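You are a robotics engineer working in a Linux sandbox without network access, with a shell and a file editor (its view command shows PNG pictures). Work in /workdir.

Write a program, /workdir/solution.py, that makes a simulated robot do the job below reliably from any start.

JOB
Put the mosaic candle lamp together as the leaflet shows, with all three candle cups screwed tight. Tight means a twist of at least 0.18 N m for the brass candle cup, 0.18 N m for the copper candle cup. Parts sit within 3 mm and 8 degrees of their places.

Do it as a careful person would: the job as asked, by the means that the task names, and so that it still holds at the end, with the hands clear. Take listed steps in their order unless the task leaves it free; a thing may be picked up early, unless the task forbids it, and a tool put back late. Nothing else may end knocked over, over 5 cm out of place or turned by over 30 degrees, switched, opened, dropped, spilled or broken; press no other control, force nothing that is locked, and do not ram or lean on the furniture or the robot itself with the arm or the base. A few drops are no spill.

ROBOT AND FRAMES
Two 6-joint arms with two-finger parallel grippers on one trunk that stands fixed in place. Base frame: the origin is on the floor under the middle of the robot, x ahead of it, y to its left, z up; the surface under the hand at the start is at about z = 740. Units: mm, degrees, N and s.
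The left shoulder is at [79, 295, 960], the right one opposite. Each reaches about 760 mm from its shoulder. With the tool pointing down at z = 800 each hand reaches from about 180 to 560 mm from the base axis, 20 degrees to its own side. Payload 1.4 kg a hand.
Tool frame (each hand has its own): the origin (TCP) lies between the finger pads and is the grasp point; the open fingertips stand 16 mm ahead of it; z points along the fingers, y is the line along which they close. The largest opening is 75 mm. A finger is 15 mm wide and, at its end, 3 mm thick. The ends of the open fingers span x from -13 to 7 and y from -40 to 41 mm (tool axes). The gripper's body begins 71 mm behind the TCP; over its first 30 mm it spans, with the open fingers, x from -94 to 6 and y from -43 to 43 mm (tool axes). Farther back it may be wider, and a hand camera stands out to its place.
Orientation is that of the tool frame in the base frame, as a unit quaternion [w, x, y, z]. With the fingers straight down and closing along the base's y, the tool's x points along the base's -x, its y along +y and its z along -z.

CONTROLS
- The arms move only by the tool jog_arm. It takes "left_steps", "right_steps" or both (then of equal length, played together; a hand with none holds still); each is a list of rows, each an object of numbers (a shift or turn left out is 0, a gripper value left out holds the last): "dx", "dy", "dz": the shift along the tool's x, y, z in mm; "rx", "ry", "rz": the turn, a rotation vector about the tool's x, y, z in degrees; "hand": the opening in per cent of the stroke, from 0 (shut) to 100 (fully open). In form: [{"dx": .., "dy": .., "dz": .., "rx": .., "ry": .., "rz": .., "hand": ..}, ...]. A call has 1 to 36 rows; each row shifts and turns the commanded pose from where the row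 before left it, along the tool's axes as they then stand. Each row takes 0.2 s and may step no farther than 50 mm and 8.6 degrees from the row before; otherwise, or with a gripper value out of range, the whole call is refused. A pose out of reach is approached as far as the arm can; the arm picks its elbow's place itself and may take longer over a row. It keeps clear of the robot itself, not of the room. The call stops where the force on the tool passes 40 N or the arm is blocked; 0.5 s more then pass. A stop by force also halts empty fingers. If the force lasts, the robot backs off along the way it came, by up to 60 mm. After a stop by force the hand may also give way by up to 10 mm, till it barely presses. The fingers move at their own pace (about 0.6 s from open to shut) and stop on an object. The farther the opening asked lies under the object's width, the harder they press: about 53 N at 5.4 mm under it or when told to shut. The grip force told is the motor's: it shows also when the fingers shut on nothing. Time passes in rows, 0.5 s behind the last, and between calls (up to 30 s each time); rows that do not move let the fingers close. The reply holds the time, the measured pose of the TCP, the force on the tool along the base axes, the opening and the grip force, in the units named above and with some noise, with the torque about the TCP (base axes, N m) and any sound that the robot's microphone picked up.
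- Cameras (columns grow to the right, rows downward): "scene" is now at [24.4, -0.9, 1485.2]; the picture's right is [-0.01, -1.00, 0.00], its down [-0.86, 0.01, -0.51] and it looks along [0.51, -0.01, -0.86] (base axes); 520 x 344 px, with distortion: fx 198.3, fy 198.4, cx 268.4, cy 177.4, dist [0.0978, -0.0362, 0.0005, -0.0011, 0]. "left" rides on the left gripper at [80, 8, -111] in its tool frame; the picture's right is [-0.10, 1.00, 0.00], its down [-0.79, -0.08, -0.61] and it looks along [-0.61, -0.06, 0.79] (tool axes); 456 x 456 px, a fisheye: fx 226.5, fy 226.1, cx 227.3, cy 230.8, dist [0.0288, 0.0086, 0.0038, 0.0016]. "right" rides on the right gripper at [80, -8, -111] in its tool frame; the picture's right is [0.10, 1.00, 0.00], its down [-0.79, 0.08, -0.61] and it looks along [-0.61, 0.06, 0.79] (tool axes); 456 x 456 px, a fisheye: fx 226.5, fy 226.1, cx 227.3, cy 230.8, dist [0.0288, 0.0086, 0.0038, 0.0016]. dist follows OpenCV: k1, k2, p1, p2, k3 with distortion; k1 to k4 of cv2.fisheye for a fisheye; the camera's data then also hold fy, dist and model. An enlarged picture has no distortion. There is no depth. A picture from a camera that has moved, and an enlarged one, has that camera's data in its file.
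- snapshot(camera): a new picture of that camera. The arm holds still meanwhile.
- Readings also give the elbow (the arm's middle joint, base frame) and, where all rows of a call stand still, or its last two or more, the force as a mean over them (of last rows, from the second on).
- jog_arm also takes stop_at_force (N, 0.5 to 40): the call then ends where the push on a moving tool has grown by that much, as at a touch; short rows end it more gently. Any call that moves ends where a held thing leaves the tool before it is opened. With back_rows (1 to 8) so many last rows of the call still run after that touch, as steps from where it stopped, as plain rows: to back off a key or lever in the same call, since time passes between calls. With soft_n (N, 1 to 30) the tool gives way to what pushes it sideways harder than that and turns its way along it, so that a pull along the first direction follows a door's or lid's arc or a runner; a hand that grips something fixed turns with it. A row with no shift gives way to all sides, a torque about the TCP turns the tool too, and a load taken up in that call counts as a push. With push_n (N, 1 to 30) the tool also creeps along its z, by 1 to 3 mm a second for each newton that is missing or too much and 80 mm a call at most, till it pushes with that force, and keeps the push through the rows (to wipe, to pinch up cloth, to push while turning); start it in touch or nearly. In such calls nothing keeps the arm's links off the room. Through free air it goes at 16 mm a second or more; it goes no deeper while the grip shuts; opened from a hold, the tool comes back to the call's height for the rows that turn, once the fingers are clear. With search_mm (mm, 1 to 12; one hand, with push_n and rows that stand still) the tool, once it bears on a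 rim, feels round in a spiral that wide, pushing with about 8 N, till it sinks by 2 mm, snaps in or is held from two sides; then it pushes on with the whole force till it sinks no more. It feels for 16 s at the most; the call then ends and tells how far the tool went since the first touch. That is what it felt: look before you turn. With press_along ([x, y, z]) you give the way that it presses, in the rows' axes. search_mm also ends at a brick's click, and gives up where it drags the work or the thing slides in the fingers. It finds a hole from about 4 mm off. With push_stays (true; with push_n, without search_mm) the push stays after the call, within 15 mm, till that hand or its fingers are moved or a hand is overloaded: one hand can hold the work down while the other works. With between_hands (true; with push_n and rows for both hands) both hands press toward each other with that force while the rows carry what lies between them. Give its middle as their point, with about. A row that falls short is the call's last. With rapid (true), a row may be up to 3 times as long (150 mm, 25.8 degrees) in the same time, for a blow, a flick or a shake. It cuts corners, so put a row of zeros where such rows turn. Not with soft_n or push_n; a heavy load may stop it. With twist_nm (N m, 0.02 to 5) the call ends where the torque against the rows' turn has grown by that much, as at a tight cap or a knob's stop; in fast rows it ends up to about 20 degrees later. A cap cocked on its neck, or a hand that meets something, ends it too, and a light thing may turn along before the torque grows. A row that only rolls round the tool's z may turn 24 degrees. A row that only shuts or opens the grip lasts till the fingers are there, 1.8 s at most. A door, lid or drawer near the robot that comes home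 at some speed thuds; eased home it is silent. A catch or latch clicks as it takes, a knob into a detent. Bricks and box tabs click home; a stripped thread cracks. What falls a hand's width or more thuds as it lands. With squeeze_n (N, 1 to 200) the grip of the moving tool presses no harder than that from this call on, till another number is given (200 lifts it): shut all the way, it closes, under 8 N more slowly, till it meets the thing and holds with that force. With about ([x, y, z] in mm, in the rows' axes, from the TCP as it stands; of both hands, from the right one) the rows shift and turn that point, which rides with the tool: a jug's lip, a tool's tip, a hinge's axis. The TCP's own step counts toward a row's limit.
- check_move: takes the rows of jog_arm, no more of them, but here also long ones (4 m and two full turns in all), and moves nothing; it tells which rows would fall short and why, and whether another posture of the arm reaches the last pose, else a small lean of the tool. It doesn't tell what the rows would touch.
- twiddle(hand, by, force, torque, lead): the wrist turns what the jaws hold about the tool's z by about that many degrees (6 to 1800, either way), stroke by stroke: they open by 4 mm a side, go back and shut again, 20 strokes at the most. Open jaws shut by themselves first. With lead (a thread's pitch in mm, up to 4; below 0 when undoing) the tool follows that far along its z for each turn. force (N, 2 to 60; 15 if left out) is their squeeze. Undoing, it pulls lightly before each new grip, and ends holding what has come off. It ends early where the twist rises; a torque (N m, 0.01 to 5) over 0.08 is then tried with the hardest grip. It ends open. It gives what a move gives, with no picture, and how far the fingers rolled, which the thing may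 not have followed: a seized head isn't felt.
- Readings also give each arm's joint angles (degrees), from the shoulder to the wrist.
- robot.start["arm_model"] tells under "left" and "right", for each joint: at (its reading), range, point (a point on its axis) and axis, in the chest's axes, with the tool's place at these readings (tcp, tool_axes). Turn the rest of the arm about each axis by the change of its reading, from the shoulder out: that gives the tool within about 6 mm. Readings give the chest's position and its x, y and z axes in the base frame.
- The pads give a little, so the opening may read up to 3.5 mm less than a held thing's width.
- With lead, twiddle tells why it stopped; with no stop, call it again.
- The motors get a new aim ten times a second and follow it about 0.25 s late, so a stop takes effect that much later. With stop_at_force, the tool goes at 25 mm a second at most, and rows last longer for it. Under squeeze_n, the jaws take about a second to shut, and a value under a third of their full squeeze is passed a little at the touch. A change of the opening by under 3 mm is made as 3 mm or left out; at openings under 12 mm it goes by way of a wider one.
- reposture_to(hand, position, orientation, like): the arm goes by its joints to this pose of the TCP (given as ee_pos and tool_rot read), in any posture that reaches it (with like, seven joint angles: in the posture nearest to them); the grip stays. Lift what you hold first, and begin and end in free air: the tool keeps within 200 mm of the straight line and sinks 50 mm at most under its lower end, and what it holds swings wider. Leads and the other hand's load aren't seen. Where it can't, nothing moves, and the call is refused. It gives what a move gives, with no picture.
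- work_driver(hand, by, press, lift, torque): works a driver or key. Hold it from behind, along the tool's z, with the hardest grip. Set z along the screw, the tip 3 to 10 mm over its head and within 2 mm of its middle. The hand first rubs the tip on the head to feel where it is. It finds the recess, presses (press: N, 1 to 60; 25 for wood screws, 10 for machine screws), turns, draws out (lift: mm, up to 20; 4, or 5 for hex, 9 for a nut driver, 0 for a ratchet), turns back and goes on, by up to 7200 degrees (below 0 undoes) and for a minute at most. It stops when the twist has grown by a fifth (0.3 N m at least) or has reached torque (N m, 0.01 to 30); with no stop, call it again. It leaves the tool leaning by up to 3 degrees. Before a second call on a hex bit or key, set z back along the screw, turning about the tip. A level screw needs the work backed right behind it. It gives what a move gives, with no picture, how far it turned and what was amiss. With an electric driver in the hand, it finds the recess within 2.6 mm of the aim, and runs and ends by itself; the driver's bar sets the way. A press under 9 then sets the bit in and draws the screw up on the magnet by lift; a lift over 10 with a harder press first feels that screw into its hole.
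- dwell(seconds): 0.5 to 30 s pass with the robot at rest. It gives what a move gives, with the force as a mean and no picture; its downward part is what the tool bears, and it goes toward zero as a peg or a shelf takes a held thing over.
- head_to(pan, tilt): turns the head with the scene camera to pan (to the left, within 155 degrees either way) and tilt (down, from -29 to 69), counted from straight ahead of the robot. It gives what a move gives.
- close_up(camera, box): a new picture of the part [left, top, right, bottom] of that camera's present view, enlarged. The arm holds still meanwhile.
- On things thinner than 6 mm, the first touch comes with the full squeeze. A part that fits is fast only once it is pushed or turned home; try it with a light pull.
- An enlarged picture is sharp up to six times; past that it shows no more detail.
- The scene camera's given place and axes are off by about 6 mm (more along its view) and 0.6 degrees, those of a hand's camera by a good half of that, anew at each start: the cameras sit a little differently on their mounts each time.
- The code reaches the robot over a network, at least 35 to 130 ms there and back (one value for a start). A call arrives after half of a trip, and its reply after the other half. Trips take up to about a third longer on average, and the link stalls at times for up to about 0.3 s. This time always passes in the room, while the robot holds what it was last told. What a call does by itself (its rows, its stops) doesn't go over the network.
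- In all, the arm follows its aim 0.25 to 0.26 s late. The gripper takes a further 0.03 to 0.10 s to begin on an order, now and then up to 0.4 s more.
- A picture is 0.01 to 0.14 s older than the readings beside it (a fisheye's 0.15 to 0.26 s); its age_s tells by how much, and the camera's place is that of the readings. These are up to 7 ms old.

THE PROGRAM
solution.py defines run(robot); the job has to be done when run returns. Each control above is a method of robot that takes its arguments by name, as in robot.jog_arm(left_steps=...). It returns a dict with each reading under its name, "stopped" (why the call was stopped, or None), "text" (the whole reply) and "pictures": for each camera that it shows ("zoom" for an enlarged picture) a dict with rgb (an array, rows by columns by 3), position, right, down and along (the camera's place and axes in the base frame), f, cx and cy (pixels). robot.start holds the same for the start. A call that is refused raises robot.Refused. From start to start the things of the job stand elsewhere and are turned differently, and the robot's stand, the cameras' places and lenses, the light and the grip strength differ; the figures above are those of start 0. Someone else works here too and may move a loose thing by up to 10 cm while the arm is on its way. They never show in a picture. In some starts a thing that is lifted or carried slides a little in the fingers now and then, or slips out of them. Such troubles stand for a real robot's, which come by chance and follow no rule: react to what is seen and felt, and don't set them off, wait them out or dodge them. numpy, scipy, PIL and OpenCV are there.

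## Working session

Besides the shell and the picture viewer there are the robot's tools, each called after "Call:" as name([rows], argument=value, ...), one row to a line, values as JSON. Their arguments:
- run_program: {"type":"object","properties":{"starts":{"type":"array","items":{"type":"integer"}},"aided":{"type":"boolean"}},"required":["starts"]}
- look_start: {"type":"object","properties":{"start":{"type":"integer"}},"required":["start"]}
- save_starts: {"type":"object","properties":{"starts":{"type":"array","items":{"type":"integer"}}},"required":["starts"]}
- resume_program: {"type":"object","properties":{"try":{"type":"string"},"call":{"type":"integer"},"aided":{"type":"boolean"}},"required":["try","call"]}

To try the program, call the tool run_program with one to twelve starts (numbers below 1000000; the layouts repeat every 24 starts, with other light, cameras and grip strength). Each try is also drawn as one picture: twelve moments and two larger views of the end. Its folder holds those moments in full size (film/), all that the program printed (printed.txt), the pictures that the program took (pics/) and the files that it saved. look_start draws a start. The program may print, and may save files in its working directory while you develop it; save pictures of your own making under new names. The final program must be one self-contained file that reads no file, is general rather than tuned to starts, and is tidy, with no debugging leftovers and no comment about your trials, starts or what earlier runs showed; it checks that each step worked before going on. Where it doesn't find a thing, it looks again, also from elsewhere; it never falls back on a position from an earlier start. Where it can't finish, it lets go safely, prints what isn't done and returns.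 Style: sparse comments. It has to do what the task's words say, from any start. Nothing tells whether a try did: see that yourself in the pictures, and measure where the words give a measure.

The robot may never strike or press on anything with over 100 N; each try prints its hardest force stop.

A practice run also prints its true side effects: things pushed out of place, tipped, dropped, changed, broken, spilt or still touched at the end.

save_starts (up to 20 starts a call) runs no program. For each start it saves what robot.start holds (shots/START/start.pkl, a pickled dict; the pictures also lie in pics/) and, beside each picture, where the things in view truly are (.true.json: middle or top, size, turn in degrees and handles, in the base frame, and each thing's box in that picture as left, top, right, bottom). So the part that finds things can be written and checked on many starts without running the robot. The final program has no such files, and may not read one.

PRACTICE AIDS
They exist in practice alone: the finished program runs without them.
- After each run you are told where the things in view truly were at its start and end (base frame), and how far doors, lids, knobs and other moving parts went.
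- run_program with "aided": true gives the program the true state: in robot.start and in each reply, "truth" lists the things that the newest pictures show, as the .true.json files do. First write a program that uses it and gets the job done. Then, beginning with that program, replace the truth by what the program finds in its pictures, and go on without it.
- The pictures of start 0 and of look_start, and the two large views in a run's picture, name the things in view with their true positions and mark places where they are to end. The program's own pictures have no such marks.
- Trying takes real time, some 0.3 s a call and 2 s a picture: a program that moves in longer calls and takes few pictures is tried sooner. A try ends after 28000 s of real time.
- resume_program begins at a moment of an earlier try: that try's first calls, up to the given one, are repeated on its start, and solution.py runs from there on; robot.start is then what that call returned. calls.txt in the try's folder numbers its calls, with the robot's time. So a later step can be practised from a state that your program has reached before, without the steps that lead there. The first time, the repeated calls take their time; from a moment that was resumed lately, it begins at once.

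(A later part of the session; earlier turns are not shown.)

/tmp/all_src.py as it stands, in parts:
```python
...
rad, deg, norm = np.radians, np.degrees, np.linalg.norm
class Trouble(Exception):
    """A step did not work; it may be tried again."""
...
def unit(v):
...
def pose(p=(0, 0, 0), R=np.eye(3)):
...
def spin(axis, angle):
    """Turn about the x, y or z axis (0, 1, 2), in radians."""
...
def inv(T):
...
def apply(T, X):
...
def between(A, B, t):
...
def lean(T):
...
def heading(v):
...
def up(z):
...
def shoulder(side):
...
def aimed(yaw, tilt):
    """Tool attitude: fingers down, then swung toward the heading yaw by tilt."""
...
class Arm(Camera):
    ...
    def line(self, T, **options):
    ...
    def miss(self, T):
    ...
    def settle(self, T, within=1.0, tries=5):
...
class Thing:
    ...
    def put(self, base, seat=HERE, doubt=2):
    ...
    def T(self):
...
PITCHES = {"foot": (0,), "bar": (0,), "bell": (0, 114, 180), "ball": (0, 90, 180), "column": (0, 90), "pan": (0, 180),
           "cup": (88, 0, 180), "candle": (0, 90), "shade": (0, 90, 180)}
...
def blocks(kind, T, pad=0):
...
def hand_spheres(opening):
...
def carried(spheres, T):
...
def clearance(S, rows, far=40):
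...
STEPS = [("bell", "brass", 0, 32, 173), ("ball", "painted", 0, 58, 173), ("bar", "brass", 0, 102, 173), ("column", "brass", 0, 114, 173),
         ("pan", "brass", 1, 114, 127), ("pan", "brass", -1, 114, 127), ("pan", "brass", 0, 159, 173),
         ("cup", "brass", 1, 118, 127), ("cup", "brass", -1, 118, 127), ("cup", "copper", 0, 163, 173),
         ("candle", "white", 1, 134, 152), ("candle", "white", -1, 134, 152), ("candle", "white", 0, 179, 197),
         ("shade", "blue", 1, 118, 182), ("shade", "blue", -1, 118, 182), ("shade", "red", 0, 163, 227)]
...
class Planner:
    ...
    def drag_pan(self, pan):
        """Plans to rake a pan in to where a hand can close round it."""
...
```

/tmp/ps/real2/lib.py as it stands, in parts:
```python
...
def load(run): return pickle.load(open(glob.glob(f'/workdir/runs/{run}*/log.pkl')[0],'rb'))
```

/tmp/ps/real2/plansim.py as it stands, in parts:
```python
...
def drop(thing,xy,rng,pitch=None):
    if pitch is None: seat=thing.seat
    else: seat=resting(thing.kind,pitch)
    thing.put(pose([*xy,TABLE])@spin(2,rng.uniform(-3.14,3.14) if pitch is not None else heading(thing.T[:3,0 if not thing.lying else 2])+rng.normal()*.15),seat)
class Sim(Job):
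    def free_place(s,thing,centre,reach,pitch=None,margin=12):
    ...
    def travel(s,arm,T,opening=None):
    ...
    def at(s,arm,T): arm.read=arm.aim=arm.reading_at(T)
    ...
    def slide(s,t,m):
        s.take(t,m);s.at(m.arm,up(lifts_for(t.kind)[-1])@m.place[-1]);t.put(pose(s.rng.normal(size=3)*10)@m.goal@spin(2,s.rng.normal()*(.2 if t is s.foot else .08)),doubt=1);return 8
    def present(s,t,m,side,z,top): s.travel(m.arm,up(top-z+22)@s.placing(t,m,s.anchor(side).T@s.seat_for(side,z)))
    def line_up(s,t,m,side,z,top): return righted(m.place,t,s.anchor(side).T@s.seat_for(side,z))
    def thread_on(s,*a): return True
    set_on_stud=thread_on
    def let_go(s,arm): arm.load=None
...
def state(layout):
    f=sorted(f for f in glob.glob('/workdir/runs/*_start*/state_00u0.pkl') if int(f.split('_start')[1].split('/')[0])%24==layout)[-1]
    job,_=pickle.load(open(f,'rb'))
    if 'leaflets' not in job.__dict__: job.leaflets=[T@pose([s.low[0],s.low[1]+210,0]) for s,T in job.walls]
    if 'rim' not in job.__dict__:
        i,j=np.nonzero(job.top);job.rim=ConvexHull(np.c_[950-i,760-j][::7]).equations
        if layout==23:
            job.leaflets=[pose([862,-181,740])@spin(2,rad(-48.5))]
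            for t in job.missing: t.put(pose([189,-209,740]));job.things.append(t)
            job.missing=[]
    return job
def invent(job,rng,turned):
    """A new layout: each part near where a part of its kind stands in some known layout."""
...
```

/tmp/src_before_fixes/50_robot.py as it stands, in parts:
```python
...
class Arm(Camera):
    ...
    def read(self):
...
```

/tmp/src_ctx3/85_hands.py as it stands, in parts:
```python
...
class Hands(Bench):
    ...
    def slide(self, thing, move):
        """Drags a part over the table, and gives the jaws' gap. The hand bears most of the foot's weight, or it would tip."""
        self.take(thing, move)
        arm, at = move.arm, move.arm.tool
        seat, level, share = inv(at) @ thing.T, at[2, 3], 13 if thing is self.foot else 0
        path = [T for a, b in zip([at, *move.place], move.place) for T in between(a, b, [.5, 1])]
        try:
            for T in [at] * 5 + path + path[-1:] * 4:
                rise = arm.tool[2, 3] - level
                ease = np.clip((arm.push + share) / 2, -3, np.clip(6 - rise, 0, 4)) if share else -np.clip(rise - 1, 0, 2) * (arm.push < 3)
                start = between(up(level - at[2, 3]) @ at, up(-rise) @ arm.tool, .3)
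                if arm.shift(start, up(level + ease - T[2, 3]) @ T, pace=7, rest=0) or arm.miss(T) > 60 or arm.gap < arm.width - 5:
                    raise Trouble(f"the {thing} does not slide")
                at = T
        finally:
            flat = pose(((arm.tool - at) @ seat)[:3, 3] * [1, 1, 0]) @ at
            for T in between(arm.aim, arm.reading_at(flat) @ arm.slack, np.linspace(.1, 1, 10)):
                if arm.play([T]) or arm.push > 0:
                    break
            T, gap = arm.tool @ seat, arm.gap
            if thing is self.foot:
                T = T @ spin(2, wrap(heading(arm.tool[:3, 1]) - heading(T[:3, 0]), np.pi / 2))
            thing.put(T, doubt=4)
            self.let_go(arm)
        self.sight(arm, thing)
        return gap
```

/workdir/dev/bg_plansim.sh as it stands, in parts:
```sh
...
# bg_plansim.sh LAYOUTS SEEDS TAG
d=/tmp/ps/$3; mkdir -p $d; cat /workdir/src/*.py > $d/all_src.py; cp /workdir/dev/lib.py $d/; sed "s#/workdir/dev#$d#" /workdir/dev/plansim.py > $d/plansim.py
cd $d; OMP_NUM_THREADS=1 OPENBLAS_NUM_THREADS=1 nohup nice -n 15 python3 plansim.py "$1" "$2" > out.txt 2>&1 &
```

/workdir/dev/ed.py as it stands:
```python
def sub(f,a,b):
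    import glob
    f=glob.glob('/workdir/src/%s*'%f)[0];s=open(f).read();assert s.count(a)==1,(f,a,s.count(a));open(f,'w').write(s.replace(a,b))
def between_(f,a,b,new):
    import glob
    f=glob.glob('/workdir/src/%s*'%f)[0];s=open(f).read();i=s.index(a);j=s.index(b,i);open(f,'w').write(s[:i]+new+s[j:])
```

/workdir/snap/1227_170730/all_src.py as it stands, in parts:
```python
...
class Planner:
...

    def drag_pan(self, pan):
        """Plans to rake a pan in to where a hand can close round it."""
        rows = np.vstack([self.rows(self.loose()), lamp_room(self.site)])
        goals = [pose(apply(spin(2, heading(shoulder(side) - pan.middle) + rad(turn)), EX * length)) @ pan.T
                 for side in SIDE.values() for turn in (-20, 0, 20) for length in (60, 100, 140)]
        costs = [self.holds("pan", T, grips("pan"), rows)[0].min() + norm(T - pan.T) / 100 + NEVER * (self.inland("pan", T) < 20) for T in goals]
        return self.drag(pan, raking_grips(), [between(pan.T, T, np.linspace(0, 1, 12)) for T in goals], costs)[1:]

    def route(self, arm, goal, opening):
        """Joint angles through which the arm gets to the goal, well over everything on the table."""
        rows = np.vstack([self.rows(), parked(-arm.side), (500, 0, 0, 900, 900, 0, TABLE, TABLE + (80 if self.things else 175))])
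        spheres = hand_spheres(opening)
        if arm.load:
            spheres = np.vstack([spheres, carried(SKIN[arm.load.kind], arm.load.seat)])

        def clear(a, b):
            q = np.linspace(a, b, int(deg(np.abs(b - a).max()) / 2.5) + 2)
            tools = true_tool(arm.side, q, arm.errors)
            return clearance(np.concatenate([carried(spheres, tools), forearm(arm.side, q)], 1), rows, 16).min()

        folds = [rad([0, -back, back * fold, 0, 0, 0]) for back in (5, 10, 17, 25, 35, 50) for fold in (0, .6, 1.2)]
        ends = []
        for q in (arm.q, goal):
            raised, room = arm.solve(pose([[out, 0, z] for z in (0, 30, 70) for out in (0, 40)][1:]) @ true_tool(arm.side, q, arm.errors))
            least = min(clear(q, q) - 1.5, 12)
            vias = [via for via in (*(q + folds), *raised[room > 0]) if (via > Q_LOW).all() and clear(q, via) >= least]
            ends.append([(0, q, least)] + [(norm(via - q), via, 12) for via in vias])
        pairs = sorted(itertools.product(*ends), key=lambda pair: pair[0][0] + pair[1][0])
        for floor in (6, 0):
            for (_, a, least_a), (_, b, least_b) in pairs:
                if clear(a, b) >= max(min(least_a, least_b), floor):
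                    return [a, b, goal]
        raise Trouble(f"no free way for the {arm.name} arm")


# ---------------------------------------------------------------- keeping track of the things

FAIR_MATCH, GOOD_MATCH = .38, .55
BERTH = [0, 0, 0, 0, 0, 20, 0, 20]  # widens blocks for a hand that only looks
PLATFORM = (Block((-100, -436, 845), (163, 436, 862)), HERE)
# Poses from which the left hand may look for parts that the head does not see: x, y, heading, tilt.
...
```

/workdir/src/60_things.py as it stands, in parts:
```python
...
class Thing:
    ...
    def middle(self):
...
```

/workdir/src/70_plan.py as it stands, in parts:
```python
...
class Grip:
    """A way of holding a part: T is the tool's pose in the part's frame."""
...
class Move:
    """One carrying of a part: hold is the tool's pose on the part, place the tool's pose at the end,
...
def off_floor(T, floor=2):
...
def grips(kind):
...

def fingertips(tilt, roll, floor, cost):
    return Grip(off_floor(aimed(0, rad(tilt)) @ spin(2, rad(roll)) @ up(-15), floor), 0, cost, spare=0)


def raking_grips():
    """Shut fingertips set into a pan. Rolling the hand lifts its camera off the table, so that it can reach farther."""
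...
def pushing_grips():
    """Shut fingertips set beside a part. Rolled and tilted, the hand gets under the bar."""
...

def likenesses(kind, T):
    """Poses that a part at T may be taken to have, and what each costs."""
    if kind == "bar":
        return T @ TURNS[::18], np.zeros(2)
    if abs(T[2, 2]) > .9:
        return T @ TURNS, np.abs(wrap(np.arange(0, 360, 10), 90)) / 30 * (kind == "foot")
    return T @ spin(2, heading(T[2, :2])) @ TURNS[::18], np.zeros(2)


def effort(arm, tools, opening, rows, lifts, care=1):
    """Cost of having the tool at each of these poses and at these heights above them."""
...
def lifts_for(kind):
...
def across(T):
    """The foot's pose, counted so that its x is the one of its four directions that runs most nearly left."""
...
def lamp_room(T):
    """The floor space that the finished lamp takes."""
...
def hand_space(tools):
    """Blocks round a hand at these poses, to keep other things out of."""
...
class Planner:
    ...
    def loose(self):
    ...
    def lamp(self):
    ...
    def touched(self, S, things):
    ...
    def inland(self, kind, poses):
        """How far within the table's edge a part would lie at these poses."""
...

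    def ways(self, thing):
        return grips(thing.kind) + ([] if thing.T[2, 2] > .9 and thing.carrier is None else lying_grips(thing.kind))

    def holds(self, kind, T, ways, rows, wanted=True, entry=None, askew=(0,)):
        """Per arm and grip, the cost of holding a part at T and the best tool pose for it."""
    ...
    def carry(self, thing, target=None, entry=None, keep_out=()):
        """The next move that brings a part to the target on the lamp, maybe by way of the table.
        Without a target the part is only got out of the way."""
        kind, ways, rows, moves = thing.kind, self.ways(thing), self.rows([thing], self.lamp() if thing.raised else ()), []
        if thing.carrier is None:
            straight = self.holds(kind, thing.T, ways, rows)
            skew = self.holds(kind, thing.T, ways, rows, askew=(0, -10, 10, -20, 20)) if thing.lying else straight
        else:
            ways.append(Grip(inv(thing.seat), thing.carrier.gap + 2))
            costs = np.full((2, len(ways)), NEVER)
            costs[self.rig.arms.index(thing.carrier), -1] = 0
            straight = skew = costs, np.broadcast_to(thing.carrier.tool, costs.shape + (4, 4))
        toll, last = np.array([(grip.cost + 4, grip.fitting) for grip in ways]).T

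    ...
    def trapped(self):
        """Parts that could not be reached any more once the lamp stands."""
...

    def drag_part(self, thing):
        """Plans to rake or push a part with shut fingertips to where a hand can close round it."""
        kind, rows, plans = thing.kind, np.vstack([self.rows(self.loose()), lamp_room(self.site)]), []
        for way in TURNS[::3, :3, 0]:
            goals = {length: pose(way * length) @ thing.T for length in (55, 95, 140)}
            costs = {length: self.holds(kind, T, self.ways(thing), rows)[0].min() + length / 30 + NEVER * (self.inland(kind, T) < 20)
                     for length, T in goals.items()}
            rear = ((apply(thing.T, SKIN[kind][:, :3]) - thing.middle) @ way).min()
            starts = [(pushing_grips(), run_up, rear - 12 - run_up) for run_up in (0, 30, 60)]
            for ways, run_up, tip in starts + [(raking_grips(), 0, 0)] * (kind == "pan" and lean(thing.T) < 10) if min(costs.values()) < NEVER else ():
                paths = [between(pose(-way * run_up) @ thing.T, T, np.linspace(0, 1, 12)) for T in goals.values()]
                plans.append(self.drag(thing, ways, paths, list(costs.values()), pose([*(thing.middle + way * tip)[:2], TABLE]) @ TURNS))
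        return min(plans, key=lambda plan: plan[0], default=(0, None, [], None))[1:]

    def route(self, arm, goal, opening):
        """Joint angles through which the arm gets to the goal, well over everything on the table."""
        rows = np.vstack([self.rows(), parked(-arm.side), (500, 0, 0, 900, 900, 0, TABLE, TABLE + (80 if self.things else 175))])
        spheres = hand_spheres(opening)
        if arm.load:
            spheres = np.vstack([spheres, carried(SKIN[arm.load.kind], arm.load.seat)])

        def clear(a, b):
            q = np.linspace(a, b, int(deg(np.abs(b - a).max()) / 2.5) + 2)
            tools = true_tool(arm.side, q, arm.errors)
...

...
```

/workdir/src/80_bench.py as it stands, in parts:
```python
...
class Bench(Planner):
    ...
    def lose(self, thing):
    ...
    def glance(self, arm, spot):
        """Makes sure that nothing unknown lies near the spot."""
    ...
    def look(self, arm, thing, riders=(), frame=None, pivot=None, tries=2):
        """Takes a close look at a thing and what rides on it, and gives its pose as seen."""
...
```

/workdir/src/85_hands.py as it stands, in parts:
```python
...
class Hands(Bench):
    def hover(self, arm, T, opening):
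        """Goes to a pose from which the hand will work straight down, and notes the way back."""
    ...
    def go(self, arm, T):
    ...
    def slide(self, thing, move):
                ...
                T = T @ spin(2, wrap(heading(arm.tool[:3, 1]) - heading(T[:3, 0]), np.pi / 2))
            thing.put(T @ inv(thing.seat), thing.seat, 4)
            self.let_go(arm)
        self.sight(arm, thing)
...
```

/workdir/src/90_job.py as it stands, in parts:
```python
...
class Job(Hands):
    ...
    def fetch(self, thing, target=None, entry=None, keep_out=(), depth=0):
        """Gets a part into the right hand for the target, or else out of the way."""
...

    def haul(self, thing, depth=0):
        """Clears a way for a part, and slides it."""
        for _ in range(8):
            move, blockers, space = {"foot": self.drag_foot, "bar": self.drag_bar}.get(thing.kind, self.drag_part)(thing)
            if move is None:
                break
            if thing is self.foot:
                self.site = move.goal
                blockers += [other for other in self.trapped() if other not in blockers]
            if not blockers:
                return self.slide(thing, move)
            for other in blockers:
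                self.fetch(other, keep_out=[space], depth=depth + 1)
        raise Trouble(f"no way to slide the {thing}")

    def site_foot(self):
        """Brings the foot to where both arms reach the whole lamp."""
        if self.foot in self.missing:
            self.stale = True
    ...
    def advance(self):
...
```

```bash
cd /workdir; python3 - <<'EOF'
import sys;sys.path.insert(0,'dev')
from ed import *
sub('70',"[(raking_grips(), 0, 0)]","[(raking_grips(), 0, 5)]")
s=open('dev/plansim.py').read()
s=s.replace("""s.at(m.arm,up(lifts_for(t.kind)[-1])@m.place[-1]);t.put(""","""s.at(m.arm,up(lifts_for(t.kind)[-1])@m.place[-1])
        if t.kind not in('foot','bar'):
            d=(m.place[-1]-t.T@m.hold)[:3,3];gapv=(t.middle-(t.T@m.hold)[:3,3])@unit(d);d=d-unit(d)*max(0,gapv-20);s.log.append('PUSH %d'%norm(d))
            s.free_place(t,t.middle[:2]+d[:2]*s.rng.uniform(.5,1),(0,15),margin=-4);return 0
        t.put(""")
s=s.replace("if pitch is not None else heading(thing.T[:3,0 if not thing.lying else 2])+rng.normal()*.15)","if pitch is not None else thing.belief.x[thing.slot[2]]+rng.normal()*.15)")
s=s.replace("    return job\ndef invent","    for t in job.things+job.missing: t.__dict__.setdefault('strayed',False)\n    return job\ndef invent")
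open('dev/plansim.py','w').write(s)
EOF
cat > dev/dropsim.py <<'EOF'
"""dropsim.py "seeds" near|any [v]: one part is dropped at a random step; is there a way to fit it?"""
import sys;sys.path.insert(0,'/workdir/dev')
from plansim import *
import lib,plansim
ALL=list(lib.STEPS);RUNS=sorted(glob.glob('/workdir/runs/03[78]_start*'))
def case(seed,mode):
    rng=np.random.default_rng(seed)
    while True:
        k=rng.integers(16);f=RUNS[rng.integers(len(RUNS))]+'/state_%02d.pkl'%k
        if os.path.exists(f) and k!=2:
            job,_=pickle.load(open(f,'rb'))
            if not job.missing and not any(a.load for a in job.rig.arms) and job.foot.fitted: break
    for t in job.things: t.strayed=False;t.grips_tried.clear()
    job.__class__=Sim;job.rng=rng;job.rig.reply=dict(job.rig.reply);job.log=[];job.moves=0;job.worst=0;job.stroke=999;job.disturb_at=-1;job.slip=0;job.farthest=700
    kind,colour,side,z,top=ALL[k];t=max([t for t in job.loose() if (t.kind,t.colour)==(kind,colour)],key=lambda t:side*t.T[1,3])
    for o in job.loose():
        if o is not t and (o.kind,o.colour)==(kind,colour): o.colour='other'
    P=PITCHES[kind];pitch=P[rng.integers(len(P))]
    while not (job.free_place(t,job.foot.T[:2,3],(80,135),pitch,-5) if mode=='near' else job.free_place(t,t.middle[:2],(0,60),pitch,-5)): pass
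    return job,t,k,f
def run(seed,mode,verbose):
    job,t,k,f=case(seed,mode);lib.STEPS[:]=ALL[:k+1];t0=time.time();res='ok'
    rel=apply(inv(across(job.foot.T)),t.middle)[:2].round();at=t.middle[:2].round();ln=round(lean(t.T))
    ti=Trouble.__init__;Trouble.__init__=lambda s,*a:(ti(s,*a),job.log.append('T:'+a[0]))[0]
    try:
        for _ in range(3):
            try:
                while job.done<=k and not job.slack_cup: job.advance()
                break
            except Trouble as e: err=e
        else: res='FAIL %s'%err
    except Exception as e: res='CRASH '+traceback.format_exc()[-600:]
    Trouble.__init__=ti;lib.STEPS[:]=ALL
    print(seed,res,f[14:-4],t.kind,ln,at,rel,'moves',job.moves,'pushes',sum(l.startswith('PUSH') for l in job.log),'%.0fs'%(time.time()-t0),' | '.join(job.log) if verbose else '',flush=True)
if __name__=='__main__':
    for seed in eval(sys.argv[1]): run(seed,sys.argv[2],len(sys.argv)>3)
EOF
export OMP_NUM_THREADS=1 OPENBLAS_NUM_THREADS=1; (timeout 560 python3 dev/dropsim.py "range(0,200,2)" near > /tmp/o1 2>&1 &  timeout 560 python3 dev/dropsim.py "range(1,200,2)" near > /tmp/o2 2>&1; wait); cat /tmp/o1 /tmp/o2 | cut -c1-170
```

```text
0 ok 038_start1022/state_13 shade 90 [ 387. -121.] [-98. -57.] moves 2 pushes 0 12s 
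2 ok 037_start1014/state_13 shade 0 [274. 112.] [110. -36.] moves 1 pushes 0 1s 
4 ok 038_start1019/state_14 shade 180 [389.  61.] [   3. -113.] moves 3 pushes 0 23s 
6 ok 038_start1019/state_07 cup 0 [251. -75.] [-52.  69.] moves 2 pushes 0 2s 
8 ok 037_start1015/state_11 candle 0 [258. 116.] [ 47. 114.] moves 1 pushes 0 0s 
10 ok 037_start1012/state_04 pan 180 [351.  54.] [ 57. -92.] moves 2 pushes 0 4s 
12 ok 037_start1014/state_09 cup 180 [323.  81.] [ 59. -68.] moves 3 pushes 0 18s 
14 ok 037_start1016/state_10 candle 0 [338. -89.] [-92. -70.] moves 1 pushes 0 1s 
16 ok 038_start1020/state_08 cup 180 [373.  51.] [ 17. -98.] moves 3 pushes 0 18s 
18 ok 037_start1017/state_14 shade 0 [ 277. -128.] [-122.  -45.] moves 1 pushes 0 1s 
20 ok 037_start1014/state_14 shade 0 [370.  72.] [  31. -104.] moves 1 pushes 0 1s 
22 ok 037_start1016/state_12 candle 90 [364.  61.] [  57. -101.] moves 3 pushes 0 20s 
24 CRASH n haul
    move, blockers, space = {"foot": self.drag_foot, "bar": self.drag_bar}.get(thing.kind, self.drag_part)(thing)
                            ~~~~~~~~~~~~~~~~~~~~~~~~~~~~~~~~~~~~~~~~~~~~~~~~~~~~~~~~~~~~~~~~~~~~~~~~~~~~~~^^^^^^^
  File "/tmp/all_src.py", line 1471, in drag_part
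    for ways, run_up, tip in starts + [(raking_grips(), 0, 5)] * (kind == "pan" and lean(thing.T) < 10) if min(costs.values()) < NEVER else ():
                                      ~~~~~~~~~~~~~~~~~~~~~~~~~^~~~~~~~~~~~~~~~~~~~~~~~~~~~~~~~~~~~~~~~
TypeError: can't multiply sequence by non-int of type 'numpy.bool'
 037_start1015/state_06 pan 180 [244. -78.] [-104.   -7.] moves 0 pushes 0 1s 
26 ok 037_start1031/state_13 shade 90 [413.  22.] [  45. -110.] moves 2 pushes 0 11s 
28 ok 038_start1027/state_10 candle 0 [ 341. -147.] [-75.  33.] moves 1 pushes 0 3s 
30 ok 037_start1013/state_01 ball 85 [421.  95.] [ 53. -99.] moves 2 pushes 0 9s 
32 ok 037_start1011/state_14 shade 180 [421. -19.] [ -13. -133.] moves 2 pushes 0 12s 
34 ok 037_start1008/state_01 ball 0 [273. 138.] [110.  37.] moves 1 pushes 0 0s 
36 ok 037_start1012/state_06 pan 0 [367. -97.] [-89. -50.] moves 1 pushes 0 0s 
38 ok 037_start1031/state_03 column 0 [ 284. -141.] [-112.   25.] moves 1 pushes 0 0s 
40 ok 038_start1024/state_08 cup 88 [379. -51.] [-50. -94.] moves 2 pushes 0 9s 
42 ok 038_start1025/state_01 ball 85 [405. -65.] [-113.  -34.] moves 1 pushes 0 1s 
44 FAIL no way to slide the white candle 037_start1010/state_10 candle 90 [238. -47.] [-110.   30.] moves 0 pushes 0 16s 
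46 FAIL no way to slide the brass cup 038_start1028/state_08 cup 88 [275.  52.] [108.  36.] moves 0 pushes 0 22s 
48 FAIL no way to slide the brass cup 038_start1021/state_07 cup 180 [265. -65.] [-90. -36.] moves 0 pushes 0 23s 
50 ok 038_start1027/state_11 candle 90 [425. -81.] [-58. -72.] moves 3 pushes 0 21s 
52 FAIL no free way for the left arm 038_start1021/state_15 shade 0 [276. 165.] [121.  52.] moves 1 pushes 0 7s 
54 ok 037_start1013/state_04 pan 0 [426.  87.] [  45. -102.] moves 1 pushes 0 0s 
56 ok 038_start1024/state_05 pan 0 [407. -17.] [ -15. -119.] moves 1 pushes 0 0s 
58 ok 037_start1015/state_08 cup 0 [313.  95.] [70. 59.] moves 2 pushes 0 2s 
60 ok 037_start1008/state_06 pan 180 [396.  15.] [  38. -122.] moves 2 pushes 0 4s 
62 ok 038_start1021/state_07 cup 0 [289. -62.] [-77. -57.] moves 1 pushes 0 0s 
64 FAIL no way to slide the blue shade 038_start1019/state_13 shade 0 [237. 121.] [127.  -7.] moves 0 pushes 0 45s 
66 ok 038_start1023/state_04 pan 180 [374. 119.] [  13. -103.] moves 3 pushes 0 11s 
68 ok 037_start1031/state_07 cup 0 [ 251. -128.] [-100.   57.] moves 4 pushes 2 26s 
70 ok 037_start1017/state_10 candle 0 [308. -90.] [-74. -57.] moves 1 pushes 0 1s 
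72 FAIL no way to slide the red shade 038_start1027/state_15 shade 90 [292.  39.] [111. -14.] moves 0 pushes 0 22s 
74 ok 038_start1028/state_03 column 0 [ 238. -165.] [-112.   33.] moves 4 pushes 1 34s 
76 FAIL no way to slide the copper cup 038_start1026/state_09 cup 0 [ 238. -113.] [-106.   55.] moves 0 pushes 0 27s 
78 ok 037_start1018/state_11 candle 0 [290. 175.] [119.  -2.] moves 2 pushes 1 17s 
80 ok 038_start1024/state_14 shade 0 [394.  26.] [  26. -110.] moves 1 pushes 0 1s 
82 ok 038_start1030/state_11 candle 90 [296. 160.] [134.  -9.] moves 4 pushes 1 20s 
84 ok 038_start1024/state_10 candle 0 [ 284. -128.] [-129.    1.] moves 2 pushes 0 2s 
86 ok 038_start1021/state_15 shade 0 [306. -95.] [-100.  -87.] moves 1 pushes 0 1s 
88 ok 037_start1012/state_08 cup 180 [ 242. -142.] [-84.  82.] moves 3 pushes 0 11s 
90 ok 037_start1016/state_10 candle 0 [349.  83.] [ 80. -87.] moves 1 pushes 0 0s 
92 ok 038_start1021/state_07 cup 180 [304. 134.] [106.  15.] moves 5 pushes 2 22s 
94 ok 037_start1013/state_00 bell 180 [320. 144.] [111.  -1.] moves 3 pushes 0 9s 
96 ok 038_start1024/state_13 shade 180 [389. -43.] [ -43. -104.] moves 2 pushes 0 8s 
98 FAIL no way to slide the white candle 038_start1027/state_11 candle 90 [336.  37.] [ 88. -52.] moves 0 pushes 0 11s 
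100 FAIL no way to slide the white candle 038_start1027/state_12 candle 0 [314.  15.] [ 80. -22.] moves 0 pushes 0 46s 
1 ok 038_start1019/state_07 cup 180 [370. 107.] [  54. -121.] moves 3 pushes 0 17s 
3 ok 037_start1010/state_12 candle 0 [323. -51.] [-98. -55.] moves 1 pushes 0 1s 
5 ok 038_start1026/state_10 candle 0 [418.  38.] [  35. -130.] moves 1 pushes 0 1s 
7 FAIL no free way for the right arm 038_start1022/state_15 shade 180 [ 320. -163.] [-104.   21.] moves 3 pushes 2 70s 
9 CRASH n haul
    move, blockers, space = {"foot": self.drag_foot, "bar": self.drag_bar}.get(thing.kind, self.drag_part)(thing)
                            ~~~~~~~~~~~~~~~~~~~~~~~~~~~~~~~~~~~~~~~~~~~~~~~~~~~~~~~~~~~~~~~~~~~~~~~~~~~~~~^^^^^^^
  File "/tmp/all_src.py", line 1471, in drag_part
    for ways, run_up, tip in starts + [(raking_grips(), 0, 5)] * (kind == "pan" and lean(thing.T) < 10) if min(costs.values()) < NEVER else ():
                                      ~~~~~~~~~~~~~~~~~~~~~~~~~^~~~~~~~~~~~~~~~~~~~~~~~~~~~~~~~~~~~~~~~
TypeError: can't multiply sequence by non-int of type 'numpy.bool'
 038_start1027/state_06 pan 180 [ 441. -132.] [-110.  -64.] moves 0 pushes 0 4s 
11 FAIL no way to slide the white candle 037_start1031/state_12 candle 90 [ 332. -139.] [-114.  -23.] moves 0 pushes 0 14s 
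13 ok 038_start1027/state_14 shade 180 [ 440. -102.] [-85. -75.] moves 3 pushes 0 24s 
15 ok 038_start1023/state_14 shade 180 [362. 150.] [  47. -110.] moves 3 pushes 0 26s 
17 ok 038_start1027/state_11 candle 0 [ 240. -101.] [15. 99.] moves 1 pushes 0 0s 
19 FAIL no way to slide the copper cup 037_start1018/state_09 cup 0 [263. -64.] [-120.   25.] moves 5 pushes 1 99s 
21 ok 038_start1021/state_06 pan 0 [368.  92.] [ 97. -61.] moves 1 pushes 0 0s 
23 ok 038_start1023/state_00 bell 114 [268. -47.] [-78.  71.] moves 3 pushes 1 11s 
25 FAIL no way to slide the brass cup 037_start1011/state_08 cup 180 [309. 101.] [ 99. -13.] moves 0 pushes 0 25s 
27 ok 038_start1023/state_00 bell 0 [361. 124.] [ 23. -95.] moves 1 pushes 0 0s 
29 ok 037_start1009/state_14 shade 90 [380.  12.] [ 24. -90.] moves 2 pushes 0 11s 
31 FAIL no way to slide the brass cup 038_start1028/state_08 cup 0 [ 241. -155.] [-101.   32.] moves 0 pushes 0 24s 
33 ok 037_start1018/state_14 shade 90 [410.  70.] [  11. -122.] moves 3 pushes 0 23s 
35 ok 037_start1016/state_01 ball 85 [387. -53.] [ -58. -119.] moves 1 pushes 0 0s 
37 ok 038_start1022/state_10 candle 0 [ 260. -155.] [-68.  70.] moves 1 pushes 0 1s 
39 ok 038_start1019/state_15 shade 0 [398. -38.] [-89. -76.] moves 1 pushes 0 1s 
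41 ok 037_start1011/state_11 candle 0 [348. -77.] [-76. -64.] moves 1 pushes 0 1s 
43 ok 038_start1022/state_08 cup 0 [414. -46.] [ -46. -118.] moves 1 pushes 0 0s 
45 ok 038_start1020/state_14 shade 180 [ 301. -129.] [-118.   41.] moves 2 pushes 0 13s 
47 ok 038_start1024/state_01 ball 85 [ 315. -108.] [-107.  -29.] moves 3 pushes 0 19s 
49 ok 037_start1016/state_00 bell 180 [388.  10.] [   6. -123.] moves 3 pushes 0 14s 
51 ok 037_start1015/state_14 shade 90 [331. 125.] [104.  67.] moves 4 pushes 0 38s 
53 ok 037_start1008/state_12 candle 90 [391.  20.] [  43. -115.] moves 2 pushes 0 7s 
55 FAIL no free way for the right arm 038_start1026/state_15 shade 180 [ 290. -122.] [-119.    4.] moves 2 pushes 0 33s 
57 ok 038_start1023/state_01 ball 85 [344. -25.] [-99.  -4.] moves 2 pushes 0 6s 
59 ok 038_start1021/state_12 candle 90 [345.  99.] [ 93. -38.] moves 4 pushes 1 19s 
61 ok 037_start1016/state_06 pan 180 [402.  -4.] [  -8. -135.] moves 2 pushes 0 2s 
63 ok 038_start1020/state_07 cup 180 [325.  98.] [ 79. -74.] moves 3 pushes 0 11s 
65 ok 038_start1019/state_09 cup 88 [305. 135.] [107. -77.] moves 3 pushes 0 14s 
67 ok 037_start1017/state_12 candle 90 [399.  69.] [110. -70.] moves 2 pushes 0 10s 
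69 ok 038_start1020/state_00 bell 180 [370. -94.] [-115.  -36.] moves 3 pushes 0 14s 
```

```bash
cd /workdir; python3 - <<'EOF'
import sys;sys.path.insert(0,'dev')
from ed import *
sub('70','''            starts = [(pushing_grips(), run_up, rear - 12 - run_up) for run_up in (0, 30, 60)]
            for ways, run_up, tip in starts + [(raking_grips(), 0, 5)] * (kind == "pan" and lean(thing.T) < 10) if min(costs.values()) < NEVER else ():
''','''            starts = [(pushing_grips(), run_up, rear - 12 - run_up) for run_up in (0, 30, 60)]
            starts += [(raking_grips(), 0, 5)] if kind == "pan" and lean(thing.T) < 10 else []
            for ways, run_up, tip in starts if min(costs.values()) < NEVER else ():
''')
EOF
cat > /tmp/t_push.py <<'EOF'
import sys;sys.path.insert(0,'/workdir/dev')
from dropsim import *
for seed in eval(sys.argv[1]):
    job,thing,k,f=case(seed,'near');kind=thing.kind;self=job
    print(seed,kind,round(lean(thing.T)),thing.middle.round(),'foot',job.foot.T[:2,3].round(),'bar',deg(heading(job.bar.T[:3,0])).round(),[t.kind for t in job.lamp()][4:])
    rows=np.vstack([self.rows(self.loose()), lamp_room(self.site)]);fixed=self.rows(self.loose())
    for way in TURNS[::3,:3,0]:
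        goals={l:pose(way*l)@thing.T for l in (55,95,140)}
        costs=[int(self.holds(kind,T,self.ways(thing),rows)[0].min()) for T in goals.values()]
        least=min(5,clearance(carried(SKIN[kind],thing.T[None]),fixed)[0]-1)
        rear=((apply(thing.T,SKIN[kind][:,:3])-thing.middle)@way).min();o=[]
        for run_up in (0,30,60):
            path=between(pose(-way*run_up)@thing.T,goals[55],np.linspace(0,1,12));ok=clearance(carried(SKIN[kind],path),fixed).min()>=least
            poses=pose([*(thing.middle+way*(rear-12-run_up))[:2],TABLE])@TURNS;n=[0,0,0]
            for arm in job.rig.arms if ok else ():
                for g in pushing_grips():
                    a=effort(arm,poses@g.T,0,np.vstack([fixed,blocks(kind,path[0])]),lifts_for(kind))<NEVER
                    b=a&np.all([effort(arm,pose(way*d)@poses@g.T,0,fixed,[0])<NEVER for d in np.arange(10,run_up+56,15)],0)
                    c=b&(effort(arm,pose(way*(run_up+55))@poses@g.T,0,fixed,lifts_for(kind))<NEVER)
                    n=np.add(n,[a.sum(),b.sum(),c.sum()])
            o.append(n if ok else '-')
        print('  ',round(deg(heading(way))),costs,*o)
EOF
python3 /tmp/t_push.py "[46,48,98,25]"
```

```text
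46 cup 88 [275.  52. 754.] foot [291. -62.] bar 75.0 ['pan', 'foot', 'bell', 'cup', 'bar']
   0 [1000, 4, 2] [2 0 0] [3 0 0] [0 0 0]
   30 [2, 2, 1] [0 0 0] [2 0 0] [0 0 0]
   60 [2, 2, 1] [0 0 0] - -
   90 [2, 2, 1] [0 0 0] - -
   120 [2, 2, 1000] [0 0 0] - -
   150 [2, 1000, 1000] [0 0 0] - -
   180 [1000, 1000, 1000] [0 0 0] [0 0 0] [40  4  2]
   -150 [1000, 1000, 1000] [21  4  1] [59  5  1] [72  4  1]
   -120 [1000, 1000, 1000] - - -
   -90 [1000, 1000, 1000] - - -
   -60 [1000, 1000, 1000] - - -
   -30 [1000, 1000, 2] - - -
48 cup 180 [265. -65. 757.] foot [271.  32.] bar 64.0 ['pan', 'foot', 'bar', 'pan']
   0 [1, 1, 1] [0 0 0] [0 0 0] [0 0 0]
   30 [4, 3, 2] - - -
   60 [1000, 1000, 1000] - - -
   90 [1000, 1000, 1000] - - -
   120 [1000, 1000, 1000] - - -
   150 [1000, 1000, 1000] - - -
   180 [1000, 1000, 1000] [38 17  0] [52 15  0] [72 12  0]
   -150 [1000, 1000, 1000] [32 19  0] - -
   -120 [1, 1, 2] [0 0 0] - -
   -90 [1, 1, 1] [0 0 0] - -
   -60 [1, 1, 1] [0 0 0] - -
   -30 [1, 1, 1] [0 0 0] - -
98 candle 90 [336.  37. 749.] foot [333. -65.] bar 119.0 ['pan', 'pan', 'ball', 'foot', 'cup', 'cup', 'cup', 'bar']
   0 [1000, 3, 1] [0 0 0] [0 0 0] [0 0 0]
   30 [2, 1, 1] [0 0 0] - -
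   60 [1, 1, 1] [0 0 0] - -
   90 [2, 1, 1] [0 0 0] - -
   120 [1000, 1000, 1] [0 0 0] - -
   150 [1000, 1000, 1000] [25 11 11] - -
   180 [1000, 1000, 1000] [59 15  0] [87 13  0] [106  12   0]
   -150 [1000, 1000, 1000] - - -
   -120 [1000, 1000, 1000] - - -
   -90 [1000, 1000, 1000] - - -
   -60 [1000, 1000, 1000] - - -
   -30 [1000, 1000, 1000] - - -
25 cup 180 [309. 101. 757.] foot [288.   3.] bar 83.0 ['pan', 'pan', 'bell', 'bar', 'cup']
   0 [3, 1, 1] [0 0 0] [1 0 0] [1 0 0]
   30 [2, 1, 1] [0 0 0] - -
   60 [1, 1, 1] [0 0 0] - -
   90 [1, 1, 1] [0 0 0] - -
   120 [1, 1, 1] [0 0 0] - -
   150 [1000, 1, 3] [0 0 0] - -
   180 [1000, 4, 1000] [0 0 0] [33  6  0] [59  6  0]
   -150 [1000, 1000, 1000] - - -
   -120 [1000, 1000, 1000] - - -
   -90 [1000, 1000, 1000] - - -
   -60 [1000, 1000, 1000] - - -
   -30 [1000, 2, 1] - - -
```

```bash
cd /workdir; python3 - <<'EOF'
import sys;sys.path.insert(0,'dev')
from ed import *
between_('70',"def fingertips(","def likenesses(",'''def fingertips(tilt, roll, floor):
    """The tool's pose at which the shut fingertips end just over the origin."""
    return off_floor(aimed(0, rad(tilt)) @ spin(2, rad(roll)) @ up(-15), floor)


def raking_grips():
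    """Shut fingertips set into a pan. Rolling the hand lifts its camera off the table, so that it can reach farther."""
    return [Grip(pose([-5, 0, 0]) @ fingertips(tilt, roll, 4), 0, abs(roll) / 30, spare=0)
            for tilt, rolls in ((42, [0]), (50, [0]), (56, [-35, 35]), (61, [-50, 50]), (65, [-62, 62])) for roll in rolls]


def pushing_hands():
    """Poses of a shut hand that pushes. Tilted and rolled, it gets under the bar."""
    rolls = {0: [0], 25: [-90, 0, 90, 180], 45: [-90, -45, 0, 45, 90], 60: [-90, -60, 60, 90]}
    return np.array([turn @ fingertips(tilt, roll, 6) for turn in TURNS[::2] for tilt in rolls for roll in rolls[tilt]])


''')
between_('70',"    def drag_part(","    def route(",'''    def drag_pan(self, pan):
        """Plans to rake a pan in to where a hand can close round it."""
        rows = np.vstack([self.rows(self.loose()), lamp_room(self.site)])
        goals = [pose(apply(spin(2, heading(shoulder(side) - pan.middle) + rad(turn)), EX * length)) @ pan.T
                 for side in SIDE.values() for turn in (-20, 0, 20) for length in (60, 100, 140)]
        costs = [self.holds("pan", T, grips("pan"), rows)[0].min() + norm(T - pan.T) / 100 + NEVER * (self.inland("pan", T) < 20) for T in goals]
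        paths = [between(pan.T, T, np.linspace(0, 1, 12)) for T in goals]
        return self.drag(pan, raking_grips() if lean(pan.T) < 10 else [], paths, costs, *likenesses("pan", pan.T))[1:]

    def ways_in(self, arm, tools, sweep, rows, body):
        """Paths by which a shut hand comes down, runs in to one of these poses beside the body and sweeps on; with their costs."""
        cost, near = np.zeros(len(tools)), np.vstack([rows, body])
        for shift, obstacles in ((HERE, near), *((shift, rows) for shift in sweep)):
            cost = np.maximum(cost, effort(arm, shift @ tools, 0, obstacles, [0]))
            tools, cost = tools[cost < NEVER], cost[cost < NEVER]
        for run in range(0, 121, 20):
            starts = pose(unit(tools[:, :3, 2] * [1, 1, 0]) * -run) @ tools
            cost = np.maximum(cost, effort(arm, starts, 0, near, [0]))
            total = np.maximum(cost, effort(arm, starts, 0, near, np.linspace(0, 100, 6))) + run / 40
            yield from ((total[k], np.array([starts[k], tools[k], *(sweep @ tools[k])])) for k in np.argsort(total)[:2] if total[k] < NEVER)

    def push_part(self, thing):
        """Plans to push a part with shut fingertips to where a hand can close round it."""
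        kind, loose = thing.kind, [other for other in self.loose() if other is not thing]
        fixed, skin, hands, plans = self.rows([thing, *loose]), carried(SKIN[kind], thing.T[None]), pushing_hands(), []
        for turn, length in itertools.product(TURNS[::2], (45, 85)):
            way, grip = turn[:3, 0], Grip(turn, 0, spare=0)
            sweep = pose(np.outer(np.linspace(0, length + 12, 5), way))
            path = sweep @ thing.T
            clear = clearance(carried(SKIN[kind], path), fixed)
            if clear.min() < min(5, clear[0] - 1) or self.inland(kind, path[-1]) < 20:
                continue
            goal = pose(way * length) @ thing.T
            worth = length / 30 + min(self.holds(kind, goal, self.ways(thing), fixed)[0].min() + NEVER * self.overhung(kind, goal), 60 - clear[-1])
            tip = thing.middle + way * (((skin[0, :, :3] - thing.middle) @ way).min() - 12)
            for arm in self.rig.arms:
                for cost, tools in self.ways_in(arm, pose([*tip[:2], TABLE]) @ hands, sweep[1:], fixed, blocks(kind, thing.T, 2)):
                    plans.append((cost + worth + 3 * thing.grips_tried[arm.name, grip.key], arm, grip, tools, path))
        options = []
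        for cost, arm, grip, tools, path in sorted(plans, key=lambda plan: plan[0])[:60]:
            S = carried(hand_spheres(0), np.vstack([up(lifts_for(kind)) @ tools[0], between(*tools[:2], [.5]), tools[1:]]))
            found = [other for other in loose if self.touched(S, [other]) or self.touched(carried(SKIN[kind], path[1:]), [other])]
            space = np.vstack([hand_space(tools), *(blocks(kind, T) for T in path)])
            options.append((cost + 4 * len(found), Move(cost, arm, grip, None, tools, path[-1]), found, space))
        return min(options, key=lambda option: option[0], default=(0, None, [], None))[1:]

''')
sub('70','''    def ways(self, thing):''','''    def overhung(self, kind, T):
        """Whether a part at T would strike the lamp on being lifted."""
        return clearance(carried(SKIN[kind], up(np.linspace(40, 100, 4)) @ T), self.rows(self.loose())).min() < 0

    def ways(self, thing):''')
sub('70','''        if thing.carrier is None:
            straight =''','''        if thing.carrier is None and not thing.raised and self.overhung(kind, thing.T):
            return None
        if thing.carrier is None:
            straight =''')
sub('85','''            thing.put(T @ inv(thing.seat), thing.seat, 4)
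''','''            thing.put(T, doubt=4)
''')
s=open('src/85_hands.py').read()+'''
    def push(self, thing, move):
        """Pushes a part aside with shut fingertips and backs out the same way; then it has to be found anew."""
        arm, middle, track = move.arm, thing.middle, []
        thing.grips_tried[arm.name, move.grip.key] += 1
        self.use(arm)
        self.hover(arm, up(100) @ move.place[0], 0)
        self.glance(arm, middle)
        self.go(arm, up(40) @ move.place[0])
        if self.look(arm, thing) is not None and norm(thing.middle - middle) > 6:
            raise Trouble(f"the {thing} is not quite where it seemed")
        try:
            for T in move.place:
                track.append(arm.tool)
                if arm.line(T, pace=7, rest=2) or arm.miss(T) > 25:
                    break
                arm.settle(T, 3, 1)
        finally:
            for T in track[::-1]:
                arm.line(T, pace=14)
            self.lose(thing)
        raise Trouble(f"the {thing} has been pushed aside")
'''
open('src/85_hands.py','w').write(s)
between_('90',"    def haul(","    def site_foot(",'''    def haul(self, thing, depth=0):
        """Clears a way for a part, and slides or pushes it."""
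        drag = {"foot": self.drag_foot, "bar": self.drag_bar, "pan": self.drag_pan}.get(thing.kind)
        for plan, act in [(drag, self.slide)] * bool(drag) + [(self.push_part, self.push)] * (thing is not self.foot):
            for _ in range(8):
                move, blockers, space = plan(thing)
                if move is None:
                    break
                if thing is self.foot:
                    self.site = move.goal
                    blockers += [other for other in self.trapped() if other not in blockers]
                if not blockers:
                    return act(thing, move)
                for other in blockers:
                    self.fetch(other, keep_out=[space], depth=depth + 1)
        raise Trouble(f"no way to slide the {thing}")

''')
s=open('dev/plansim.py').read()
i=s.index("        if t.kind not in('foot','bar'):");j=s.index("        t.put(",i)
s=s[:i]+s[j:]
s=s.replace("    def present(s,","""    def push(s,t,m):
        t.grips_tried[m.arm.name,m.grip.key]+=1;s.use(m.arm);s.travel(m.arm,up(100)@m.place[0],0);s.moves+=1
        d=(m.goal-t.T)[:2,3];d=d-unit(d)*12;T=m.place[1]
        s.log.append('PUSH %s %d,%d from %d,%d head %d tilt %d run %d cost %.0f'%(m.arm.name,*d,*t.middle[:2],deg(heading(T[:3,2])),180-lean(T),norm(m.place[0]-T),m.cost))
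        s.free_place(t,t.middle[:2]+d*s.rng.uniform(.7,1),(0,12),margin=-4);s.stale=True;raise Trouble('pushed')
    def present(s,""")
open('dev/plansim.py','w').write(s)
s=open('dev/dropsim.py').read()
s=s.replace("for _ in range(3):","for _ in range(7):").replace("except Trouble as e: err=e","except Trouble as e:\n                err=e\n                if 'no way' in str(e): res='FAIL %s'%err;break")
open('dev/dropsim.py','w').write(s)
EOF
export OMP_NUM_THREADS=1 OPENBLAS_NUM_THREADS=1; (timeout 560 python3 dev/dropsim.py "[24,44,46,48,52,64,72,76,98,100]" near v > /tmp/o1 2>&1 &  timeout 560 python3 dev/dropsim.py "[7,9,11,19,25,31,55,23,59,68,74]" near v > /tmp/o2 2>&1; wait); cat /tmp/o1 /tmp/o2 | cut -c1-420
```

```text
24 FAIL no way to slide the brass pan 037_start1015/state_06 pan 180 [244. -78.] [-104.   -7.] moves 0 pushes 0 2s T:no way to slide the brass pan
44 FAIL no way to slide the white candle 037_start1010/state_10 candle 90 [238. -47.] [-110.   30.] moves 0 pushes 0 2s T:no way to slide the white candle
46 ok 038_start1028/state_08 cup 88 [275.  52.] [108.  36.] moves 4 pushes 1 21s PUSH left -34,28 from 274,51 head -120 tilt 59 run 59 cost 8 | T:pushed | cup@243,65:r 86/0>48/0@472,-251 w34 37 | cup@460,-235:r -61/44>110/-43@460,-240 w27 19 | cup@458,-242!:r 100/0>-54/0 w28 11
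48 FAIL no way to slide the brass cup 038_start1021/state_07 cup 180 [265. -65.] [-90. -36.] moves 2 pushes 2 9s PUSH right -42,-15 from 264,-64 head 119 tilt 25 run 0 cost 24 | T:pushed | PUSH right -42,-15 from 264,-64 head 119 tilt 25 run 0 cost 27 | T:pushed | T:no way to slide the brass cup
52 ok 038_start1021/state_15 shade 0 [276. 165.] [121.  52.] moves 2 pushes 1 7s PUSH left -34,28 from 275,165 head -120 tilt 45 run 39 cost 8 | T:pushed | shade@247,190!:l -96/42>-75/42 w60 11
64 FAIL no way to slide the blue shade 038_start1019/state_13 shade 0 [237. 121.] [127.  -7.] moves 0 pushes 0 4s T:no way to slide the blue shade
72 FAIL no way to slide the red shade 038_start1027/state_15 shade 90 [292.  39.] [111. -14.] moves 1 pushes 1 6s PUSH left -42,15 from 291,39 head -120 tilt 45 run 0 cost 25 | T:pushed | T:no way to slide the red shade
76 FAIL pushed 038_start1026/state_09 cup 0 [ 238. -113.] [-106.   55.] moves 7 pushes 7 23s PUSH right -22,38 from 238,-112 head 119 tilt 59 run 0 cost 58 | T:pushed | PUSH right -22,38 from 238,-112 head 119 tilt 59 run 0 cost 61 | T:pushed | PUSH right -22,38 from 238,-112 head 119 tilt 59 run 0 cost 64 | T:pushed | PUSH right -22,38 from 238,-112 head 119 tilt 59 run 0 cost 67 | T:pushed | PUSH right -22,38 from 
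98 ok 038_start1027/state_11 candle 90 [336.  37.] [ 88. -52.] moves 4 pushes 1 25s PUSH left 79,-29 from 336,36 head -80 tilt 59 run 19 cost 9 | T:pushed | candle@410,2:r 150/20>62/20@330,-218 w18 29 | candle@322,-241:r 62/42>119/-47@340,-320 w18 18 | candle@341,-319!:r 70/15>9/15 w18 10
100 FAIL no free way for the right arm 038_start1027/state_12 candle 0 [314.  15.] [ 80. -22.] moves 4 pushes 2 31s PUSH left -45,0 from 313,14 head -80 tilt 59 run 0 cost 42 | T:pushed | PUSH left -34,-28 from 276,4 head -100 tilt 59 run 39 cost 10 | T:pushed | candle@254,-18:r 67/48>29/48@480,-200 w18 22 | T:no free way for the right arm | T:no free way for the right arm | T:no free way for the right arm | PUTBACK 
7 FAIL no free way for the right arm 038_start1022/state_15 shade 180 [ 320. -163.] [-104.   21.] moves 3 pushes 1 103s PUSH right -79,-29 from 320,-162 head 119 tilt 45 run 39 cost 9 | T:pushed | shade@257,-180:r -71/-54>103/35@309,141 w60 28 | T:no free way for the right arm | T:no free way for the right arm | T:no free way for the right arm | PUTBACK | shade@257,-180:r -71/-39>86/50@457,-219 w60 28 | T:no free way
9 ok 038_start1027/state_06 pan 180 [ 441. -132.] [-110.  -64.] moves 4 pushes 1 19s shade@446,-310:r 99/0>20/0@260,-240 w60 15 | PUSH right 22,38 from 441,-131 head 100 tilt 45 run 0 cost 7 | T:pushed | pan@462,-114:l -107/53>94/-61@339,225 w59 28 | pan@351,215!:l -65/15>-50/15 w59 11
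11 FAIL pushed 037_start1031/state_12 candle 90 [ 332. -139.] [-114.  -23.] moves 8 pushes 7 24s PUSH right -42,-15 from 331,-138 head 100 tilt 45 run 0 cost 27 | T:pushed | PUSH right -42,15 from 280,-156 head 119 tilt 45 run 0 cost 26 | T:pushed | PUSH right 45,0 from 239,-142 head 119 tilt 25 run 0 cost 37 | T:pushed | PUSH right -45,0 from 277,-152 head 119 tilt 45 run 19 cost 26 | T:pushed | PUSH right 45,0 from
19 ok 037_start1018/state_09 cup 0 [263. -64.] [-120.   25.] moves 3 pushes 1 7s PUSH right -45,0 from 263,-63 head 100 tilt 59 run 19 cost 9 | T:pushed | cup@237,-69:l -101/-14>50/-14@360,240 w27 26 | cup@358,244!:l 80/0>-149/0 w28 12
25 FAIL no way to slide the brass cup 037_start1011/state_08 cup 180 [309. 101.] [ 99. -13.] moves 2 pushes 2 10s PUSH left -79,29 from 309,101 head -100 tilt 59 run 39 cost 11 | T:pushed | PUSH left -34,-28 from 258,122 head -120 tilt 59 run 19 cost 9 | T:pushed | T:no way to slide the brass cup
31 FAIL no way to slide the brass cup 038_start1028/state_08 cup 0 [ 241. -155.] [-101.   32.] moves 0 pushes 0 2s T:no way to slide the brass cup
55 FAIL no free way for the right arm 038_start1026/state_15 shade 180 [ 290. -122.] [-119.    4.] moves 5 pushes 0 151s T:no free way for the right arm | shade@290,-121:r -99/-43>109/46@393,142 w60 33 | T:no free way for the right arm | PUTBACK | shade@290,-121:r -99/-38>109/52@393,142 w60 34 | T:no free way for the right arm | PUTBACK | T:no free way for the right arm | shade@290,-121:r -99/-39>109/50@393,142 w60 3
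23 ok 038_start1023/state_00 bell 114 [268. -47.] [-78.  71.] moves 3 pushes 1 8s PUSH right -34,-28 from 268,-46 head 180 tilt 25 run 0 cost 10 | T:pushed | bell@245,-67:r -35/-24>-70/50@377,-292 w43 27 | bell@374,-304!:r -99/-21>-49/-21 w43 11
59 ok 038_start1021/state_12 candle 90 [345.  99.] [ 93. -38.] moves 3 pushes 1 13s PUSH left 34,-28 from 344,99 head -80 tilt 59 run 59 cost 7 | T:pushed | candle@382,77:r 85/46>-90/-43@280,-180 w18 19 | candle@282,-178!:r 89/30>84/30 w18 11
68 ok 037_start1031/state_07 cup 0 [ 251. -128.] [-100.   57.] moves 4 pushes 2 12s candle@189,-212:r -9/0>0/0@340,-300 w18 15 | PUSH right 85,0 from 250,-128 head 100 tilt 25 run 0 cost 48 | T:pushed | PUSH right -65,-54 from 319,-120 head 119 tilt 45 run 39 cost 10 | T:pushed | cup@263,-167!:r -93/0>161/0 w28 18
74 ok 038_start1028/state_03 column 0 [ 238. -165.] [-112.   33.] moves 6 pushes 3 28s candle@365,-249:r 100/0>20/0@320,-380 w18 15 | candle@297,-299:r -29/15>100/15@240,100 w18 15 | PUSH right 85,0 from 238,-165 head 100 tilt 25 run 0 cost 12 | T:pushed | PUSH right -79,-29 from 304,-156 head 119 tilt 25 run 0 cost 8 | T:pushed | PUSH right 85,0 from 243,-174 head 100 tilt 25 run 0 cost 15 | T:pushed | column@308,-1
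```

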